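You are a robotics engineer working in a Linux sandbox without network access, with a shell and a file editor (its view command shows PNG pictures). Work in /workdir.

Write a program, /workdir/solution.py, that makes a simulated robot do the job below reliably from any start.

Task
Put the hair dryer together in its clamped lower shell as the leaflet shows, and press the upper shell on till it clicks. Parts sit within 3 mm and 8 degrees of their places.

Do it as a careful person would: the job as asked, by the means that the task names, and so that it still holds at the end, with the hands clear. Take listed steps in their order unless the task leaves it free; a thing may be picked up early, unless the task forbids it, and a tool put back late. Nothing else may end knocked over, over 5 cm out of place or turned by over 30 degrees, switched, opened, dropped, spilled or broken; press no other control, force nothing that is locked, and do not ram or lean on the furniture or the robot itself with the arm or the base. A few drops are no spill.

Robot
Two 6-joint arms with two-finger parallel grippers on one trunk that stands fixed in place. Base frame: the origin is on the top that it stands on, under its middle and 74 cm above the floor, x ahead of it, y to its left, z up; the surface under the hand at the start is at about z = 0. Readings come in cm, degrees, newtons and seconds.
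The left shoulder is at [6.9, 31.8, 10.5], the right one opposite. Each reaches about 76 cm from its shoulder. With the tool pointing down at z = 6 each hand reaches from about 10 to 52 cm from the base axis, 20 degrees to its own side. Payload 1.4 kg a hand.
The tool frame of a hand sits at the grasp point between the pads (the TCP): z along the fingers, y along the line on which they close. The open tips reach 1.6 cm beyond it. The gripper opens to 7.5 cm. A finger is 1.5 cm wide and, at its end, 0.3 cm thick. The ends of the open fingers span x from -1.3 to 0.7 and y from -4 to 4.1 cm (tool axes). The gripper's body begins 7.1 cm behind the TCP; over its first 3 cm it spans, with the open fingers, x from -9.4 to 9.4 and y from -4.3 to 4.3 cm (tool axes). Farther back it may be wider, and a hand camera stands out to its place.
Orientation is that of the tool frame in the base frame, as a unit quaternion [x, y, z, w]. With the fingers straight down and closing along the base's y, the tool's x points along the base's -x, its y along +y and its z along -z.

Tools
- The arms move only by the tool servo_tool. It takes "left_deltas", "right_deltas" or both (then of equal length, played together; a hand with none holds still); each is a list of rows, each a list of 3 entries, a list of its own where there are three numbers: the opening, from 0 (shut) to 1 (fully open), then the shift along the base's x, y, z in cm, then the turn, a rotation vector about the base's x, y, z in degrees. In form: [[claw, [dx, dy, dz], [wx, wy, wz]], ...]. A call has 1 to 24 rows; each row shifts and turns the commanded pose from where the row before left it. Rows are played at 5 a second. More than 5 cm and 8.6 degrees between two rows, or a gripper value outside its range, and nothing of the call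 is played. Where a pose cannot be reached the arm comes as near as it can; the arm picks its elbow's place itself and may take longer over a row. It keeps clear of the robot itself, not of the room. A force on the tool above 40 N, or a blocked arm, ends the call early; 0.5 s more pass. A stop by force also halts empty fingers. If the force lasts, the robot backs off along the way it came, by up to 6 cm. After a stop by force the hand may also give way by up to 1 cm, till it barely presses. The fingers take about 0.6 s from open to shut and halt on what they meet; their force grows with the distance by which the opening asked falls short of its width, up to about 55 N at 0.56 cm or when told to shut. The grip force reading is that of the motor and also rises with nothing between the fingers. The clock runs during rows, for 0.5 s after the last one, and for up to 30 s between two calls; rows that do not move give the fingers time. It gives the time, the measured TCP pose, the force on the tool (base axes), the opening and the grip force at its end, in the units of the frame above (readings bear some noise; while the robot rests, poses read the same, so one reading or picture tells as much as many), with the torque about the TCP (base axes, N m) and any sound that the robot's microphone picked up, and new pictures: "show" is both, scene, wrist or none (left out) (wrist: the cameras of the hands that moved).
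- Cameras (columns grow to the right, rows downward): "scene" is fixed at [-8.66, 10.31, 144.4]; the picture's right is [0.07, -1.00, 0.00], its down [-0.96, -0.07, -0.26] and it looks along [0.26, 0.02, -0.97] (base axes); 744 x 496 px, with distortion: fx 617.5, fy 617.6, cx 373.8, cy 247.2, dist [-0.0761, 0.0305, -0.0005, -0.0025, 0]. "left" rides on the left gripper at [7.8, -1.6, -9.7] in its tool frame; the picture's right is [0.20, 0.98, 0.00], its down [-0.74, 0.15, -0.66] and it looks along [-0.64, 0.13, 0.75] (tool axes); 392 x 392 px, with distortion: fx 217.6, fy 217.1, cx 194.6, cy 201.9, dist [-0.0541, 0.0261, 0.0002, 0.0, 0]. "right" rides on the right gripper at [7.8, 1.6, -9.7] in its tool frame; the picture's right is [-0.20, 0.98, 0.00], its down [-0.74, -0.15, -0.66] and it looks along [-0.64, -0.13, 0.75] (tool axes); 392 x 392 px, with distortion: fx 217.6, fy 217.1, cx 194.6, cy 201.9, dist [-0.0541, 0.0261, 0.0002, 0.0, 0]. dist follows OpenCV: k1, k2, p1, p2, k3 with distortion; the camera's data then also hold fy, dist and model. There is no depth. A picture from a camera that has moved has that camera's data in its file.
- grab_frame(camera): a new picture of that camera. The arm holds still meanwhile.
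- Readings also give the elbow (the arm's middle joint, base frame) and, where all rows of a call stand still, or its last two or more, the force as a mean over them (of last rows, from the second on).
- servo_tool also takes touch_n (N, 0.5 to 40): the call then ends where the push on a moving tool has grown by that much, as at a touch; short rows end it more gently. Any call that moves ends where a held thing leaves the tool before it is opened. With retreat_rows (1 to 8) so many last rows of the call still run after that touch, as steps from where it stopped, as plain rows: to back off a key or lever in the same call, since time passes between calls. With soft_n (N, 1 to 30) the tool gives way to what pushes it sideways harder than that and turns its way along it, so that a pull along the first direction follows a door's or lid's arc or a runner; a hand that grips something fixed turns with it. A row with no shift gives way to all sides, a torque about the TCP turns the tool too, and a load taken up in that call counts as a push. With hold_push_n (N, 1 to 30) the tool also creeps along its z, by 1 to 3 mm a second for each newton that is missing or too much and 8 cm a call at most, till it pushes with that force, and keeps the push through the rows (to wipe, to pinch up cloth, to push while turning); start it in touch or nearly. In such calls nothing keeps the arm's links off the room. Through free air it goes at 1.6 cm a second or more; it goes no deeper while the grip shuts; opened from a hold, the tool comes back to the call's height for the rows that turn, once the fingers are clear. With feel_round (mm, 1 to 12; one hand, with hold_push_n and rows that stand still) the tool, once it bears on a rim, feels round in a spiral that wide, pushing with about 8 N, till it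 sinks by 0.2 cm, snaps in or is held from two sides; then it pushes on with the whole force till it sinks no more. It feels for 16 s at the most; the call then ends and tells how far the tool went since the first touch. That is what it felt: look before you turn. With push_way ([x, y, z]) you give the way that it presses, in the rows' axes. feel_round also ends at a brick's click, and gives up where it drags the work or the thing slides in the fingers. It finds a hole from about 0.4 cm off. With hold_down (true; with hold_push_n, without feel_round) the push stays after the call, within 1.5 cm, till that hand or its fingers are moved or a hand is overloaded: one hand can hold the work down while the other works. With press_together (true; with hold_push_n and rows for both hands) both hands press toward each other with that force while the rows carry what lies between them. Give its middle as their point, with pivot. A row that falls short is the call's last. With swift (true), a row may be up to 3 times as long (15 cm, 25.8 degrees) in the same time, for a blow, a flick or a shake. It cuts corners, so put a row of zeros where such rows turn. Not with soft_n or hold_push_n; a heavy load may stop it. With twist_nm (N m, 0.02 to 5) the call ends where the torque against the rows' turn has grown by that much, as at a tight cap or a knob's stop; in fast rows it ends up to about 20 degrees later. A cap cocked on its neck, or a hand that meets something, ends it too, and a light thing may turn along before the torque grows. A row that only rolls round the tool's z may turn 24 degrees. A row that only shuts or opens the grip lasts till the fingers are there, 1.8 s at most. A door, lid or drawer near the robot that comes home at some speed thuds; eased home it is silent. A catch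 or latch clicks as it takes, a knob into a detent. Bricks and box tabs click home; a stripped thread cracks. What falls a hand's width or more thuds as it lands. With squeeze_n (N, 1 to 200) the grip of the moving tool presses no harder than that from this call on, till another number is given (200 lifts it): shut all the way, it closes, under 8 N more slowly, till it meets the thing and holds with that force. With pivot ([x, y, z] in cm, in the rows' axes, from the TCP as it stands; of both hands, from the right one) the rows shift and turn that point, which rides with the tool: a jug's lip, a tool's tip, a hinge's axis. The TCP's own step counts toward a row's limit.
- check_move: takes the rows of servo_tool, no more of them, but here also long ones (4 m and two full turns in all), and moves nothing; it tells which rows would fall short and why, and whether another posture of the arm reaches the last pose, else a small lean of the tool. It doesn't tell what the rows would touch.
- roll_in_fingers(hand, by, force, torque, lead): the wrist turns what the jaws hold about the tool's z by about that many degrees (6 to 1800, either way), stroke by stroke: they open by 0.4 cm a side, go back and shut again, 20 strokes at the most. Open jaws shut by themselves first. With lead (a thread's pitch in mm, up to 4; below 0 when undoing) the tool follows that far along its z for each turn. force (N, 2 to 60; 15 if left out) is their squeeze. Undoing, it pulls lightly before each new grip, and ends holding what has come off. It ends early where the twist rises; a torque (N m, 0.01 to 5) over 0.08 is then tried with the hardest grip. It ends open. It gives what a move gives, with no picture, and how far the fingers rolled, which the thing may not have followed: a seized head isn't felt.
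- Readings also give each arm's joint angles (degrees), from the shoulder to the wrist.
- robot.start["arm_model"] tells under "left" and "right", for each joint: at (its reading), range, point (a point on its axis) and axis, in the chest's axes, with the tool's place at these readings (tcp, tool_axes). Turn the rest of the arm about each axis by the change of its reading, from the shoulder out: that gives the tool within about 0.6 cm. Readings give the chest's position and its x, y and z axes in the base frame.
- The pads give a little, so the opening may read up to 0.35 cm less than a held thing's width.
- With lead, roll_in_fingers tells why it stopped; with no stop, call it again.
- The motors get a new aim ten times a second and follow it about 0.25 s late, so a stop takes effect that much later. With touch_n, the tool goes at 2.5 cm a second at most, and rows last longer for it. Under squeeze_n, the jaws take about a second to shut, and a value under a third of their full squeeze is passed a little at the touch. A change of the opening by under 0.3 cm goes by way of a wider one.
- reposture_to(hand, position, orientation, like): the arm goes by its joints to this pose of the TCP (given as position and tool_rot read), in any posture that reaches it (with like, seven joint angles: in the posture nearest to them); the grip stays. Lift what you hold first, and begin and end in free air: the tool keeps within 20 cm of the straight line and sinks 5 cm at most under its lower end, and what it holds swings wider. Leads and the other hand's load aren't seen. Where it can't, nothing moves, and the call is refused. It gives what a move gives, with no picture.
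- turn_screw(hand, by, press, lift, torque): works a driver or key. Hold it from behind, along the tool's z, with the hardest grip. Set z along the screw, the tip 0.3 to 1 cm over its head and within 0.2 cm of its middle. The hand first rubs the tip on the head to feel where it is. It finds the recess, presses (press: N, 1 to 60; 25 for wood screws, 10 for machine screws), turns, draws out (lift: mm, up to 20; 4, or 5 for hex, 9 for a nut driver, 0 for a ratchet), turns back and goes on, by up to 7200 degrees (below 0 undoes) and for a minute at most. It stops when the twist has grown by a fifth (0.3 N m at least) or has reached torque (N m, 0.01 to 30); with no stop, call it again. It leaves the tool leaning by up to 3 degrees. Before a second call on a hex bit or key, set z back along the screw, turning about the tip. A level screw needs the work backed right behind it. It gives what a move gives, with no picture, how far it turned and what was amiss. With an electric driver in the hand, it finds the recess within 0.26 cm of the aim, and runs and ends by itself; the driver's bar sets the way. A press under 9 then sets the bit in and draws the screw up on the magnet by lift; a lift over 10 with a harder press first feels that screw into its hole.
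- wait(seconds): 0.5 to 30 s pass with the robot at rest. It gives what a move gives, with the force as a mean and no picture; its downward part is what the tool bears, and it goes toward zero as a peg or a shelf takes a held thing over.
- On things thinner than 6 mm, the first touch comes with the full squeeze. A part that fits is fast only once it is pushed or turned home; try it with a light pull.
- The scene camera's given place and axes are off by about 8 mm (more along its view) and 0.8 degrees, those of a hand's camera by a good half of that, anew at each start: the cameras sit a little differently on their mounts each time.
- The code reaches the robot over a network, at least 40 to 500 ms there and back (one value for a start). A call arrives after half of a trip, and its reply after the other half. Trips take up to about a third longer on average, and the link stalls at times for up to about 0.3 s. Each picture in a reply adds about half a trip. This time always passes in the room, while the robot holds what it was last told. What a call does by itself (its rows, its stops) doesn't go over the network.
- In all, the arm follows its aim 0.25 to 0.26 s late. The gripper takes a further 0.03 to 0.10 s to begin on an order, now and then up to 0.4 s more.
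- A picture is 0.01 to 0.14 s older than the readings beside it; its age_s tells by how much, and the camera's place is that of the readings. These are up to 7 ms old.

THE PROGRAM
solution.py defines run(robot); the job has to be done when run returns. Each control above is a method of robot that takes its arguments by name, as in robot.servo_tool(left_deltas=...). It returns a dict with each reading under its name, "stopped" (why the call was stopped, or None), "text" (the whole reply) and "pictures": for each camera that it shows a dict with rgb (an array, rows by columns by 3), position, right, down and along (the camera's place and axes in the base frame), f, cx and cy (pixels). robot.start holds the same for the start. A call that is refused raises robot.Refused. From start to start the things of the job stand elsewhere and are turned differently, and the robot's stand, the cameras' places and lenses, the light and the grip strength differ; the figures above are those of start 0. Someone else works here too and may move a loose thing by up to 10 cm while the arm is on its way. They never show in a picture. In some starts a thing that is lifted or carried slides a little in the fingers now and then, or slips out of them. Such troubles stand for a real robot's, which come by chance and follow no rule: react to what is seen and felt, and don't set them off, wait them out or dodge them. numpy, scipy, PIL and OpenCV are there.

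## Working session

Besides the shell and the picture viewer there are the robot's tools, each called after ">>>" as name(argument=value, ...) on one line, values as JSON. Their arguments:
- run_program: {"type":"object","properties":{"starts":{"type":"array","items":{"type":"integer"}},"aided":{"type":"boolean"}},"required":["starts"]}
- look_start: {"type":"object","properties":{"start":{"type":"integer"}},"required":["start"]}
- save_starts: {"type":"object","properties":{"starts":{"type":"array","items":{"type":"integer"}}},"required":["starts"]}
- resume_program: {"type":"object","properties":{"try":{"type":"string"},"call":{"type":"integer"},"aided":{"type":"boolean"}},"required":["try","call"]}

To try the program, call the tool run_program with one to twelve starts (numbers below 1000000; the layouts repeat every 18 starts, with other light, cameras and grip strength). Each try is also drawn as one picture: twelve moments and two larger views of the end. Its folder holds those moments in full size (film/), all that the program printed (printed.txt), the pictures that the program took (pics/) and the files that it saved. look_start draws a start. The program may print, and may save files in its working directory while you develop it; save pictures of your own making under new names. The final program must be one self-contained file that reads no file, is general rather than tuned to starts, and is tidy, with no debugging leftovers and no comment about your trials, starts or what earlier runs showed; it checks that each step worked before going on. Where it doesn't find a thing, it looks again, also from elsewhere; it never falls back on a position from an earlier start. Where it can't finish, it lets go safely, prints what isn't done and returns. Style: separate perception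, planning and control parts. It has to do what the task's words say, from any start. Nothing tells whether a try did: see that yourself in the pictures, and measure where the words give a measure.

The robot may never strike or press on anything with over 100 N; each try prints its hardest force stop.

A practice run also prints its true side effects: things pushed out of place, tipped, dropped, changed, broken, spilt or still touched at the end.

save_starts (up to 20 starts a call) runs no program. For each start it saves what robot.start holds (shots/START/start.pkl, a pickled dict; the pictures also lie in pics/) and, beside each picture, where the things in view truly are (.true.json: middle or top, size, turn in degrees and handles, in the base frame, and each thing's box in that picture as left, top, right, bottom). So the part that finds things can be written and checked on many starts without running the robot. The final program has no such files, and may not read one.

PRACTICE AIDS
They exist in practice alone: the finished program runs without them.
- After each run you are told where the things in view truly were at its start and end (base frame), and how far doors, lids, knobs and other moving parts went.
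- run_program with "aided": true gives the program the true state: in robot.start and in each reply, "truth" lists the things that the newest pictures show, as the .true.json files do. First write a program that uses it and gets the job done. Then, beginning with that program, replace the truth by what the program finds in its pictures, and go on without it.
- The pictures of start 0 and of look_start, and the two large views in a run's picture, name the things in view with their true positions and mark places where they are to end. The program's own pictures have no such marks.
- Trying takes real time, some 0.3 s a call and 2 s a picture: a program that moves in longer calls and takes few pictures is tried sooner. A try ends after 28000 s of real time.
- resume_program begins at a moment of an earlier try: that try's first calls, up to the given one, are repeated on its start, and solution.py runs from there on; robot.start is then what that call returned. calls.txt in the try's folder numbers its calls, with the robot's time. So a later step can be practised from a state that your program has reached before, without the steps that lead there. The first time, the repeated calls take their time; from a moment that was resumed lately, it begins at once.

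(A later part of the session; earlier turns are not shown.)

View /workdir/tmp/a.png

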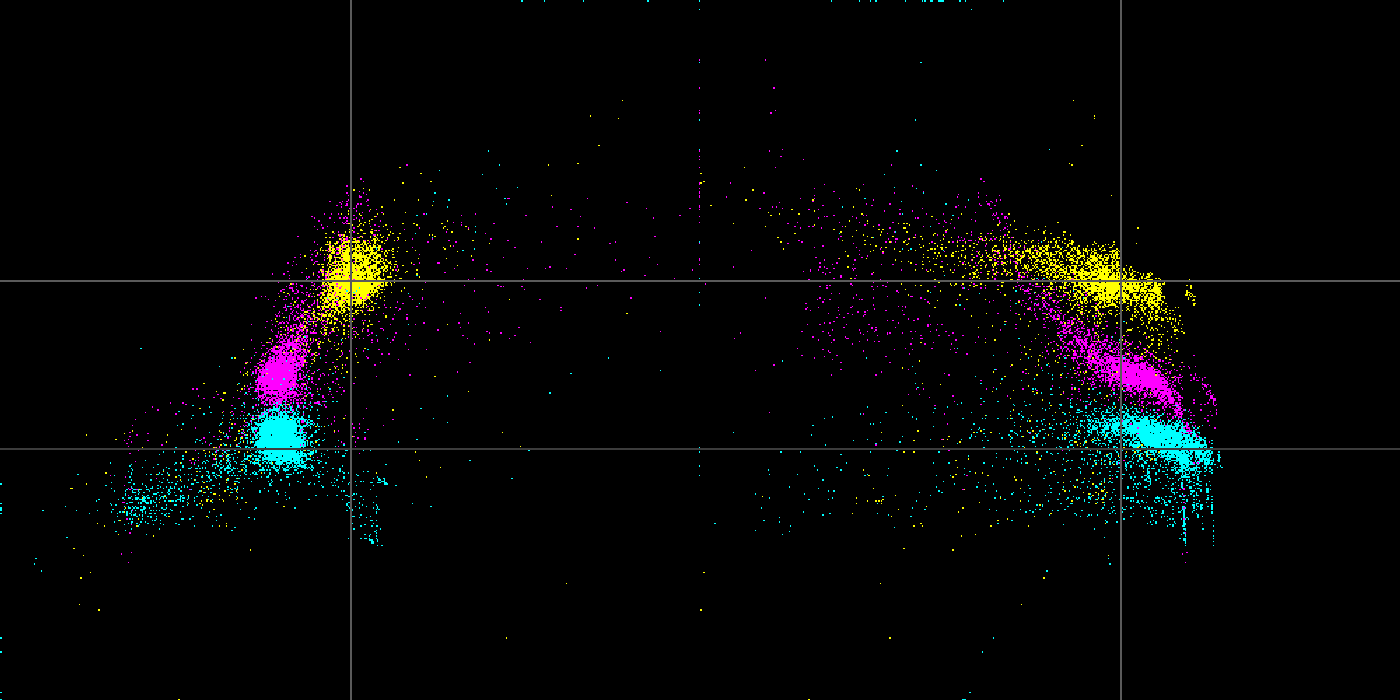

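```bash
cd /workdir && wc -l src/*.py dev/*.py && cat src/10_geometry.py src/20_shapes.py
```

```text
   192 src/10_geometry.py
   297 src/20_shapes.py
   422 src/30_vision.py
   278 src/40_world.py
   289 src/50_planning.py
    90 src/60_arm.py
    53 src/70_job.py
    33 dev/base.py
    45 dev/dbg.py
    21 dev/drivers.py
    65 dev/ex.py
    16 dev/ex1.py
    45 dev/kin.py
     7 dev/lg.py
    58 dev/models.py
    15 dev/mos.py
    22 dev/replay.py
   136 dev/rig.py
    18 dev/show.py
  1621 dev/sol.py
    31 dev/trace_.py
   164 dev/vis.py
  3918 total
"""Assemble a hair dryer in its clamped lower shell with two light arms.

Perception  finds the workplace and the parts by fitting shape models to the pictures. One Kalman filter holds
            their poses together with the errors of the arms and cameras.
Planning    chooses views, grips (by way of the table where one grip will not do) and clear paths.
Control     moves the arms, checks each grip and each fit, and tries again where one fails.

Lengths are in cm, angles in degrees, poses are 4 x 4 matrices. The dryer's frame has its origin on the table under
the crossing of barrel and handle, y toward the nozzle and x away from the handle. A fitted part has the same axes.
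"""
from contextlib import contextmanager
from dataclasses import dataclass, field
from functools import cached_property, partial
from itertools import product

import cv2
import numpy as np
from scipy.ndimage import distance_transform_edt
from scipy.spatial import ConvexHull
from scipy.spatial.transform import Rotation

# ======================================================================================================================
# Geometry
# ======================================================================================================================

DEG = np.pi / 180


def turn(axis, degrees):
    angle = np.radians(degrees)
    T = np.tile(np.eye(4), np.shape(angle) + (1, 1))
    i, j = (axis + 1) % 3, (axis + 2) % 3
    T[..., i, i] = T[..., j, j] = np.cos(angle)
    T[..., j, i], T[..., i, j] = np.sin(angle), -np.sin(angle)
    return T


rx, ry, rz = (partial(turn, axis) for axis in range(3))


def shift(x=0., y=0., z=0.):
    xyz = np.stack(np.broadcast_arrays(x, y, z), -1)
    T = np.tile(np.eye(4), xyz.shape[:-1] + (1, 1))
    T[..., :3, 3] = xyz
    return T


def pose(rotation, position):
    T = shift(*np.moveaxis(np.asarray(position, float), -1, 0))
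    T[..., :3, :3] = rotation.as_matrix()
    return T


inv = np.linalg.inv


def apply(T, points):
    offset = T[..., None, :3, 3] if T.ndim > 2 else T[:3, 3]
    return np.asarray(points, float) @ T[..., :3, :3].swapaxes(-1, -2) + offset


def length(v):
    return np.sqrt(np.square(v).sum(-1))


def unit(v):
    return v / (length(v)[..., None] + 1e-12)


def twist(x):
    """Pose from a shift and a rotation vector in radians."""
    return pose(Rotation.from_rotvec(x[..., 3:]), x[..., :3])


def untwist(T):
    return np.concatenate([T[..., :3, 3], Rotation.from_matrix(T[..., :3, :3]).as_rotvec()], -1)


def difference(A, B):
    """Shift and turn (degrees) along the base's axes that take A to B."""
    rotation = Rotation.from_matrix(B[..., :3, :3] @ A[..., :3, :3].swapaxes(-1, -2))
    return np.concatenate([B[..., :3, 3] - A[..., :3, 3], rotation.as_rotvec(degrees=True)], -1)


def stepped(T, step):
    """The pose that differs from T by that shift and turn."""
    step = np.asarray(step, float)
    rotation = Rotation.from_rotvec(step[..., 3:], degrees=True) * Rotation.from_matrix(T[:3, :3])
    return pose(rotation, T[:3, 3] + step[..., :3])


def tilt_of(T):
    return np.degrees(np.arccos(np.clip(T[..., 2, 2], -1, 1)))


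def grid(*axes):
    return np.stack(np.meshgrid(*axes, indexing='ij'), -1).reshape(-1, len(axes)).astype(float)


# ======================================================================================================================
# The robot
# ======================================================================================================================

HANDS = ('left', 'right')
BASE = {'left': np.array([6., 30., 10.5]), 'right': np.array([6., -30., 10.5])}
AXES = (2, 1, 1, 1, 0, 2)
LINKS = np.array([[2, 0, 0], [0, 0, 26.4], [24.5, 0, 6], [0, 0, -7.4], [0, 0, 0], [-4.4, 0, -16.63]])
LINK_MASSES = (0, 1.5, 1., .4, .4, .8)
JOINT_LOW = np.array([-148., -88., -66., -178., -88., -118.])
JOINT_HIGH = np.array([148., 118., 85., -2., 88., 118.])
DOWN = np.diag([-1., 1., -1., 1.])
FULL_OPENING = 7.5
TIP = 1.6

# Sections of a finger: z, back edge, front edge, inner face, outer face (the last two from the jaw's plane).
FINGER = np.array([[TIP, -.67, .6, 0, .256], [-1.14, -3.02, .635, .07, .716], [-3.42, -5.14, .665, .24, 1.635],
                   [-5.04, -7.19, .685, .345, 2.274], [-6.18, -9.5, .7, .42, 2.4]])

# Balls (x, y, z, radius) that cover the links, each in its link's frame, and the hand without its fingers.
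LINK_BALLS = [np.array(balls, float) for balls in (
    [[0, 0, -6.5, 4.5], [1, 0, -1, 5]],
    [[0, 0, 6, 3.7], [0, 0, 11, 3.5], [0, 0, 16, 3.5], [0, 0, 21, 3.8], [0, 0, 26.4, 4.8]],
    [[3, 0, 5, 4.5], [9, 0, 6, 3.3], [14, 0, 6, 3.3], [19, 0, 6, 3.3], [24.5, 0, 6, 4]],
    [[0, 0, -6, 3.8], [5, 0, -7.4, 4.2]])]
PALM_BALLS = np.array([[-4.4, 0, -14, 3.4], [-4.4, 0, -10.8, 3.6], [2, 0, -12.5, 1.5], [5, 0, -11.8, 1.5]]
                      + [[x, y, -7.9, 1.2] for x in (-8.5, -4.4, -.2) for y in (-3.5, 0, 3.5)])
CAMERA_BALL = {'left': [8.8, -1.8, -10.8, 2.4], 'right': [8.8, 1.8, -10.8, 2.4]}
ARM_BALL_COUNT = sum(map(len, LINK_BALLS))


def link_frames(hand, q):
    """Frames of the six links and of the tool for joint angles q."""
    T, frames = shift(*BASE[hand]), []
    for k, (axis, link) in enumerate(zip(AXES, LINKS)):
        frames.append(T @ turn(axis, q[..., k]))
        T = frames[-1] @ shift(*link)
    return frames + [T @ DOWN]


def tool_pose(hand, q):
    return link_frames(hand, q)[-1]


def joint_angles(hand, T):
    """Inverse kinematics; not a number where T is out of reach."""
    R = (T @ DOWN)[..., :3, :3]
    wrist = T[..., :3, 3] - R @ LINKS[5] - BASE[hand]
    swing = np.arctan2(wrist[..., 1], wrist[..., 0])
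    M = rz(-swing / DEG)[..., :3, :3] @ R
    pitch = np.arctan2(M[..., 0, 2], M[..., 2, 2])
    out = length(wrist[..., :2]) - LINKS[3, 2] * np.sin(pitch) - LINKS[0, 0]
    up = wrist[..., 2] - LINKS[3, 2] * np.cos(pitch)
    upper, lower = length(LINKS[1]), length(LINKS[2])
    cosine = (out ** 2 + up ** 2 - upper ** 2 - lower ** 2) / (2 * upper * lower)
    bend = np.arccos(np.where(abs(cosine) <= 1, cosine, np.nan))
    shoulder = np.arctan2(out, up) - np.arctan2(lower * np.sin(bend), upper + lower * cosine)
    elbow = bend - np.arctan2(LINKS[2, 0], LINKS[2, 2])
    side, roll = -np.arcsin(np.clip(M[..., 1, 2], -1, 1)), np.arctan2(M[..., 1, 0], M[..., 1, 1])
    return np.stack([swing, shoulder, elbow, pitch - shoulder - elbow, side, roll], -1) / DEG


def joint_room(q):
    """Degrees that are left to the nearest joint limit."""
    return np.nan_to_num(np.minimum(q - JOINT_LOW, JOINT_HIGH - q).min(-1), nan=-99.)


def gravity_torques(hand, q):
    frames = link_frames(hand, q)
    middles = np.array([apply(T, link / 2) for T, link in zip(frames, LINKS)])
    return np.array([np.cross(LINK_MASSES[k:] @ (middles[k:] - frames[k][:3, 3]), [0, 0, -.0981]) @ frames[k][:3, axis]
                     for k, axis in enumerate(AXES)])


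def finger_balls(opening):
    balls = []
    for z in (1.45, 1., .45, -.2, -1.1, -2.2, -3.5, -5., -6.2):
        back, front, inner, outer = (np.interp(-z, -FINGER[:, 0], column) for column in FINGER.T[1:])
        radius = (outer - inner) / 2
        for x in np.linspace(back + radius, front - radius, 3 if z > -3 else 4):
            balls += [[x, side * (opening / 2 + inner + radius), z, radius] for side in (-1, 1)]
    return np.array(balls)


def robot_balls(hand, q, opening, load=()):
    """Centres and radii of the balls that cover an arm, its hand and a load given in the tool's frame."""
    frames = link_frames(hand, q)
    tool = np.vstack([PALM_BALLS, CAMERA_BALL[hand], finger_balls(opening), *load])
    sets = list(zip(frames, LINK_BALLS)) + [(frames[-1], tool)]
    return (np.concatenate([apply(T, balls[:, :3]) for T, balls in sets], -2),
            np.concatenate([balls[:, 3] for _, balls in sets]))


# ======================================================================================================================
# Shapes
# ======================================================================================================================

# Tones that a pixel can have: mean and spread of its log brightness, log red/green and log green/blue, all against
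# the table's.
TONES = {
    'table': ((-.08, 0, 0), (.26, .022, .028)), 'shadow': ((-.6, .005, .02), (.25, .025, .04)),
    'pale': ((0, -.025, -.11), (.25, .025, .035)), 'grey': ((-.6, -.035, -.11), (.25, .035, .045)),
    'dark': ((-1.35, -.05, -.14), (.4, .06, .08)), 'blue': ((-.6, -.31, -.32), (.35, .075, .055)),
    'tan': ((-.75, .085, .17), (.45, .04, .08)), 'teal': ((-.75, -.7, -.16), (.45, .19, .06)),
    'red': ((-1., .82, -.02), (.45, .23, .1)), 'yellow': ((-.6, .15, .88), (.45, .07, .27)),
    'amber': ((-.6, .49, .58), (.4, .1, .2)), 'orange': ((-.9, .72, .33), (.5, .16, .17))}

# Paints of the models: colour in full light and the tones that it shows.
PAINTS = {
    'table': ((188, 184, 156), ('table', 'shadow')), 'white': ((205, 205, 195), ('pale', 'grey')),
    'paper': ((215, 210, 195), ('pale', 'table')), 'print': ((95, 115, 125), ('blue', 'grey', 'dark')),
    'metal': ((135, 135, 135), ('grey', 'pale', 'dark')), 'grey': ((85, 85, 85), ('dark', 'grey')),
    'dark': ((62, 62, 62), ('dark',)), 'black': ((42, 42, 42), ('dark', 'grey')), 'blue': ((75, 112, 140), ('blue',)),
    'tan': ((165, 145, 95), ('tan', 'dark')), 'wire': ((75, 72, 65), ('tan', 'dark', 'grey')),
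    'teal': ((50, 135, 135), ('teal',)), 'red': ((165, 45, 40), ('red',)), 'yellow': ((200, 165, 40), ('yellow',)),
    'amber': ((205, 110, 35), ('amber',)), 'orange': ((180, 75, 35), ('orange', 'amber'))}
PAINT = {name: k for k, name in enumerate(PAINTS)}
PAINT_RGB = np.array([rgb for rgb, _ in PAINTS.values()], float)
PAINT_TONES = np.array([[tone in tones for tone in TONES] for _, tones in PAINTS.values()], np.float32)


def loft(loops, paint, closed=False):
    """A solid (vertices, triangles, paint) through equally long loops of points."""
    loops = np.asarray(loops, float)
    count, size = loops.shape[:2]
    at = np.arange(count * size).reshape(count, size)
    a, b = (at, np.roll(at, -1, 0)) if closed else (at[:-1], at[1:])
    a1, b1 = np.roll(a, -1, 1), np.roll(b, -1, 1)
    faces = [np.stack([a, a1, b1], -1).reshape(-1, 3), np.stack([a, b1, b], -1).reshape(-1, 3)]
    if not closed:
        cap = np.array([face for k in range(size // 2 - 1)
                        for face in ([k, k + 1, size - 2 - k], [k, size - 2 - k, size - 1 - k])])
        faces += [at[0][cap[:, ::-1]], at[-1][cap]]
    vertices, faces = loops.reshape(-1, 3), np.concatenate(faces)
    return vertices, faces if np.linalg.det(vertices[faces]).sum() > 0 else faces[:, ::-1], PAINT[paint]


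def rectangle(xs, ys, z):
    return [(xs[i], ys[j], z) for i, j in ((0, 0), (1, 0), (1, 1), (0, 1))]


def around(half, middle=0.):
    return middle - half, middle + half


def box(xs, ys, zs, paint):
    return loft([rectangle(xs, ys, z) for z in zs], paint)


def rod(profile, paint, sides=24):
    """Solid of revolution about y; the profile holds (y, radius)."""
    a = np.arange(sides) * 2 * np.pi / sides
    return loft([np.c_[r * np.cos(a), np.full(sides, y), r * np.sin(a)] for y, r in profile], paint)


def tube(profile, wall, paint, arc=(0, 360), sides=14):
    """Wall of revolution about y; the profile holds (y, outer radius)."""
    loop = np.array([(y, r - wall) for y, r in profile] + profile[::-1])
    full = arc == (0, 360)
    angles = np.radians(np.linspace(*arc, sides + (not full), endpoint=not full))
    return loft([np.c_[loop[:, 1] * np.cos(a), loop[:, 0], loop[:, 1] * np.sin(a)] for a in angles], paint, full)


def moved(T, *solids):
    return [(apply(T, vertices), faces, paint) for vertices, faces, paint in solids]


class Mesh:
    """Triangles of some solids, with points spread along their edges. Edges of the vague solids are not used."""

    def __init__(self, solids, vague=(), spacing=.25):
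        self.solids = list(solids) + list(vague)
        starts = np.cumsum([0] + [len(vertices) for vertices, _, _ in self.solids])
        self.vertices = np.concatenate([vertices for vertices, _, _ in self.solids])
        self.faces = np.concatenate([faces + k for (_, faces, _), k in zip(self.solids, starts)])
        self.paints = np.concatenate([np.full(len(faces), paint) for _, faces, paint in self.solids])
        a, b, c = self.vertices[self.faces].swapaxes(0, 1)
        self.normals = unit(np.cross(b - a, c - a))
        self.middle = (self.vertices.min(0) + self.vertices.max(0)) / 2
        self.radius = length(self.vertices - self.middle).max()

        halves = np.sort(np.stack([self.faces, np.roll(self.faces, -1, 1)], -1).reshape(-1, 2))
        order = np.lexsort(halves.T)
        ends, sides = halves[order[::2]], (order // 3).reshape(-1, 2)
        bend = (self.normals[sides[:, 0]] * self.normals[sides[:, 1]]).sum(1)
        start, run = self.vertices[ends[:, 0]], self.vertices[ends[:, 1]] - self.vertices[ends[:, 0]]
        used = (bend < .9999) & (ends[:, 0] < starts[len(solids)]) & (length(run) > .3 * spacing)
        count = np.where(used, np.ceil(length(run) / spacing), 0).astype(int)
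        edge = np.repeat(np.arange(len(ends)), count)
        share = (np.arange(len(edge)) - (np.cumsum(count) - count)[edge] + .5) / count[edge]
        self.points = start[edge] + run[edge] * share[:, None]
        self.runs = run[edge] / count[edge, None]
        self.sides, self.sharp = sides[edge], bend[edge] < .8


@dataclass
class Block:
    """A box, or a cylinder along y, that a hand has to keep out of."""
    T: np.ndarray
    half: np.ndarray
    round: bool = False

    def placed(self, T):
        return Block(T @ self.T, self.half, self.round)

    def distance(self, points):
        p = abs(apply(inv(self.T), points))
        beyond = (np.stack([np.hypot(p[..., 0], p[..., 2]), p[..., 1]], -1) - self.half[:2] if self.round
                  else p - self.half)
        return length(np.maximum(beyond, 0)) + np.minimum(beyond.max(-1), 0)


def block(xs, ys, zs, round=False):
    limits = np.array([xs, ys, zs], float)
    return Block(shift(*limits.mean(1)), abs(limits[:, 1] - limits[:, 0]) / 2, round)


def drum(radius, ys, z=0.):
    return block(around(radius), ys, around(radius, z), True)


@dataclass
class Pinch:
    """A way to hold a part: across `axis` through `middle`, the fingertips stopping one of `standoffs` short of it."""
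    axis: str
    width: float
    standoffs: tuple
    middle: tuple = (0., 0., 0.)
    cost: float = 0.


@dataclass(eq=False)
class Thing:
    name: str
    mesh: Mesh
    blocks: list
    rests: list = field(default_factory=lambda: [shift()])   # the ways it can lie on the table, the usual one first
    seat: np.ndarray = None      # its place in the dryer
    entry: float = 0.            # how far above its place it first meets the lower shell
    pinches: tuple = ()
    reversible: bool = False     # it also fits turned by 180 degrees about z
    round: bool = False          # it also fits rolled about y


def gripper_mesh(hand, opening):
    side = 1 if hand == 'left' else -1
    fingers = [loft([rectangle((back, front), (s * (opening / 2 + inner), s * (opening / 2 + outer)), z)
                     for z, back, front, inner, outer in FINGER], 'grey') for s in (-1, 1)]
    carriage = np.array([opening / 2 - 3.5, opening / 2 + 2.4])
    return Mesh(fingers, [box((-9.4, .9), around(4.3), (-10, -7.1), 'dark'),
                          box((-1.5, .7), side * carriage, (-7.2, -6.1), 'dark'),
                          box((-9.4, -6.5), -side * carriage, (-7.2, -6.1), 'dark')])


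AXIS_Z, FLOOR_Z, PLATE_Z, TRAY_Z = 5.27, 4.05, .6, .3
BARREL = [(-5.01, 4.01), (2.3, 4.01), (4.8, 3.05), (6.5, 2.98), (11.1, 2.98)]
NOZZLE = [(11.1, 2.98), (12.45, 2.98)]
HANDLE_END, HANDLE_HALF, HANDLE_WALL = -16.63, 1.8, .255
POCKETS = {'cool-air button': (-5.62, .755, 1.162), 'heat switch': (-7.93, .755, 1.162),
           'speed switch': (-10.24, .755, 1.162), 'capacitor': (-12.76, .61, .957)}
CLAMPS = [limits for s in (-1, 1) for limits in (((-14.02, -12.09), (s * 1.89, s * 3.17), (PLATE_Z, 4.45)),
                                                 ((s * 2.85, s * 4.15), (8.29, 9.99), (PLATE_Z, 3.99)))]
DISCS = {'nozzle grille': (shift(-1, -5, 3), 2.6, 11.845, 'metal'), 'lint filter': (shift(0, 0, 4.1), 3.6, -3.115, 'white'),
         'intake grille': (shift(0, 5, 4.1), 3.6, -4.32, 'grey')}


def lower_shell():
    plate = (-17.55, 5.45), (-6.4, 13.6), (0, PLATE_Z)
    lower, inner = (180, 360), HANDLE_HALF - HANDLE_WALL
    ribs = [tube([(y - .1, r), (y + .1, r)], .33, 'metal', lower)
            for r, ys in ((3.65, (-4.7, -3.94, -3.5, -2.73, -2.195, 2.19)), (2.64, (5.345, 11.125, 11.47, 12.22)))
            for y in ys]
    solids = [box(*plate, 'blue'), *moved(shift(z=AXIS_Z), tube(BARREL, .35, 'black', lower), *ribs),
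              box((HANDLE_END, -3.8), around(inner), (3.75, FLOOR_Z), 'black'),
              box((HANDLE_END, HANDLE_END + HANDLE_WALL), around(.645), (FLOOR_Z, 4.65), 'black'),
              *(box(*clamp, 'orange') for clamp in CLAMPS)]
    for s in (-1, 1):
        solids += [box((HANDLE_END, -3.9), (s * inner, s * HANDLE_HALF), (3.75, AXIS_Z), 'black'),
                   box((HANDLE_END, HANDLE_END + HANDLE_WALL), (s * .645, s * inner), (FLOOR_Z, AXIS_Z), 'black'),
                   box(around(.1, -15.62), (s * .7, s * inner), (FLOOR_Z, 5.19), 'metal')]
    for x, a, b in POCKETS.values():
        solids.append(loft([rectangle(around(a + wall, x), around(b + wall), z)
                            for wall, z in ((0, FLOOR_Z), (0, 4.7), (.2, 4.7), (.2, FLOOR_Z))], 'metal', True))
    blocks = [block(*plate), block(around(4.01), (-5.01, 3.6), (1.3, AXIS_Z)), block(around(3.), (3.6, 12.45), (2.3, AXIS_Z)),
              block((HANDLE_END, -4), around(HANDLE_HALF), (3.75, AXIS_Z)), *(block(*clamp) for clamp in CLAMPS)]
    return Thing('lower shell', Mesh(solids, moved(shift(z=AXIS_Z), tube(NOZZLE, .35, 'metal', lower))), blocks)


def rack():
    boxes = [((-5.5, 15.3), (-8.03, 11.), (0, TRAY_Z)), (around(2.47, -1), around(.59, -5), (TRAY_Z, 2.1)),
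             *((around(3.27), around(.59, y), (TRAY_Z, 2.97)) for y in (0, 5))]
    nests = [block((7, 14), (-6.5, 9.5), (TRAY_Z, 2.))]
    return Thing('rack', Mesh([box(*limits, 'blue') for limits in boxes]), [block(*limits) for limits in boxes] + nests)


def leaflet():
    """An A3 sheet that leans back from its lower edge, with the outlines of its ten pictures."""
    pictures = [[(1.5, 22.2), (6.6, 23.3), (8.5, 18), (3.2, 17)], [(9.8, 17.6), (17, 20.5), (17, 14.1), (10.8, 14.1)],
                [(17.5, 20), (22.8, 21.5), (24.6, 16.3), (19.2, 15.2)], [(27.4, 18.4), (33, 20.5), (33, 14.1), (28.5, 14.1)],
                [(33.5, 20), (38.8, 21.5), (40.6, 16.3), (35.2, 15.2)], [(1, 1), (16.9, 1), (15, 10.7), (1, 10.7)],
                [(17.5, 7), (23, 9.5), (24.8, 3.5), (19.3, 2.2)], [(25.4, 8.8), (31, 10.4), (32.6, 5), (27.2, 3.7)],
                [(33.5, 2.4), (40.7, 2.4), (40.7, 10.8), (33.5, 10.8)]]
    sheet = (0, .3), around(21), (0, 29.7)
    prints = [loft([[(x, 21 - u, v) for u, v in corners] for x in (-.03, .02)], 'print') for corners in pictures]
    blocks = [block((0, 2), around(21), (0, 29.7)).placed(ry(27)), block((3, 19.3), around(21), (0, 5)),
              block((8, 14), around(21), (0, 15))]
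    return Thing('leaflet', Mesh(moved(ry(27), box(*sheet, 'paper'), *prints), spacing=.6), blocks)


def box_rests(low, high):
    """Lying on each of a box's faces, upright first."""
    corners = grid(*zip(low, high))
    return [shift(z=-apply(R, corners)[:, 2].min()) @ R for R in (rx(0), ry(90), ry(-90), rx(90), rx(-90), rx(180))]


def heater():
    fins = [solid for angle in (30, 90, 150) for solid in moved(ry(angle), box(around(2.6), around(2.7), around(.05), 'tan'))]
    turns = np.linspace(-3.5, 3.5, 85)
    angle = 2 * np.pi * turns - 1.57
    wire = [np.c_[(2.35 + out) * np.sin(angle), .68 * turns + along, (2.35 + out) * np.cos(angle)]
            for out, along in ((.14, 0), (0, .14), (-.14, 0), (0, -.14))]
    rests = [shift(z=2.6) @ R for R in (ry(0), ry(20), ry(-20))] + [shift(z=2.7) @ rx(90)]
    return Thing('heater coil', Mesh(fins + [loft(np.stack(wire, 1), 'wire')]), [drum(2.6, around(2.7))], rests,
                 shift(0, 8.235, AXIS_Z), 1.3, (Pinch('y', 5.4, (.7,)), Pinch('x', 5.2, (-.9,), cost=3)), round=True)


def fan():
    mesh = Mesh([tube([(-2, 3.6), (2, 3.6)], .22, 'white', sides=36), rod([(0, 1.35), (3.2, 1.35), (3.35, 1.2)], 'metal')],
                [rod([(-1.3, 3.1), (0, 3.1)], 'orange'), rod([(-1.85, 1.1), (0, 1.1)], 'orange'),
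                 rod([(0, 3.2), (1.6, 3.2)], 'wire')])
    return Thing('fan motor', mesh, [drum(3.6, around(2)), drum(1.35, (2, 3.4))],
                 [shift(z=3.6), shift(z=2) @ rx(90)], shift(z=AXIS_Z), 1.5, (Pinch('y', 4., (1.9,)),), round=True)


def disc(name):
    _, radius, y, paint = DISCS[name]
    return Thing(name, Mesh([rod([(-.2, radius), (.2, radius)], paint, 36)]), [drum(radius, around(.2))],
                 [shift(z=.2) @ rx(90)], shift(0, y, AXIS_Z), 1.5, (Pinch('y', .4, (radius - 1.,)),), round=True)


def switch(name, paint, round_knob=False):
    body, knob = (around(.7), around(1.1), around(.95)), (around(.45), around(.45), (.95, 2.15))
    cap = moved(rx(90), rod([(.95, .45), (2.15, .45)], paint, 16)) if round_knob else [box(*knob, paint)]
    return Thing(name, Mesh([box(*body, paint), *cap], spacing=.15), [block(*body), block(*knob)],
                 box_rests((-.7, -1.1, -.95), (.7, 1.1, 2.15))[:5], shift(POCKETS[name][0], 0, FLOOR_Z + .95), .65,
                 (Pinch('y', 2.2, (.35, -.3)), Pinch('x', 1.4, (-.3,), cost=.3)), reversible=True)


def capacitor():
    body = around(.55), around(.9), around(1.05)
    return Thing('capacitor', Mesh([box(*body, 'amber')], spacing=.15), [block(*body)],
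                 box_rests(*np.transpose(body))[:5], shift(POCKETS['capacitor'][0], 0, FLOOR_Z + 1.05), .65,
                 (Pinch('y', 1.8, (.3, -.3)), Pinch('x', 1.1, (-.3,), cost=.3)), reversible=True)


def sleeve():
    flange = around(.25), around(1.1), around(1.2)
    stubs = moved(rz(-90), rod([(-2.65, .43), (-.95, .61), (2.05, .61)], 'grey', 16))
    return Thing('cord sleeve', Mesh([box(*flange, 'grey'), *stubs], spacing=.15),
                 [block(*flange), drum(.6, (-2.65, 2.05)).placed(rz(-90))],
                 [shift(z=1.2), shift(z=1.22) @ ry(17), shift(z=1.22) @ ry(-17)], shift(-16.05, 0, FLOOR_Z + 1.2), 1.2,
                 (Pinch('y', 2.2, (.2, -.4)),))


def upper_shell():
    upper, xs, slot, top = (0, 180), (HANDLE_END, -3.9), (-11., -4.9), 1.5
    inside = (xs[0] + .3, xs[1] - .3), around(HANDLE_HALF - .3)
    handle = loft([rectangle(xs, around(HANDLE_HALF), 0), rectangle(xs, around(HANDLE_HALF), top),
                   rectangle(slot, around(.6), top), rectangle(slot, around(.6), top - .3),
                   rectangle(*inside, top - .3), rectangle(*inside, 0)], 'black', True)
    mesh = Mesh([tube(BARREL, .35, 'black', upper), handle, tube(NOZZLE, .35, 'metal', upper)], spacing=.35)
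    return Thing('upper shell', mesh, [drum(4., (-5.01, 3.6)), drum(3., (3.6, 12.45)), block(xs, around(HANDLE_HALF), (0, top))],
                 [shift()], shift(z=AXIS_Z), 1.9,
                 (Pinch('y', 3.6, (0.,), (-7.5, 0, .35)), Pinch('y', 3.6, (0.,), (-11, 0, .35), .5),
                  Pinch('x', 5.96, (0.,), (0, 8, .35), 2)))


LOWER_SHELL, RACK, LEAFLET, UPPER_SHELL = lower_shell(), rack(), leaflet(), upper_shell()

# In the leaflet's order.
PARTS = [heater(), fan(), disc('nozzle grille'), disc('lint filter'), disc('intake grille'),
         switch('cool-air button', 'teal', round_knob=True), switch('heat switch', 'red'), switch('speed switch', 'yellow'),
         capacitor(), sleeve(), UPPER_SHELL]

# What belongs to the robot's stand: the post of its head and the plates under its arms.
POST_BALLS = np.array([[0, 0, 2, 5.5], [0, 0, 7, 4.5]] + [[-.36 * z, 0, 10 + z, 2.8] for z in range(0, 50, 3)])
STAND = [block(around(5.5), around(5.5), (0, 10)), block((-12, 3.5), around(3.5), (0, 90)),
         *(block(around(4, base[0]), around(10.2, base[1]), (0, .6)) for base in BASE.values())]
```

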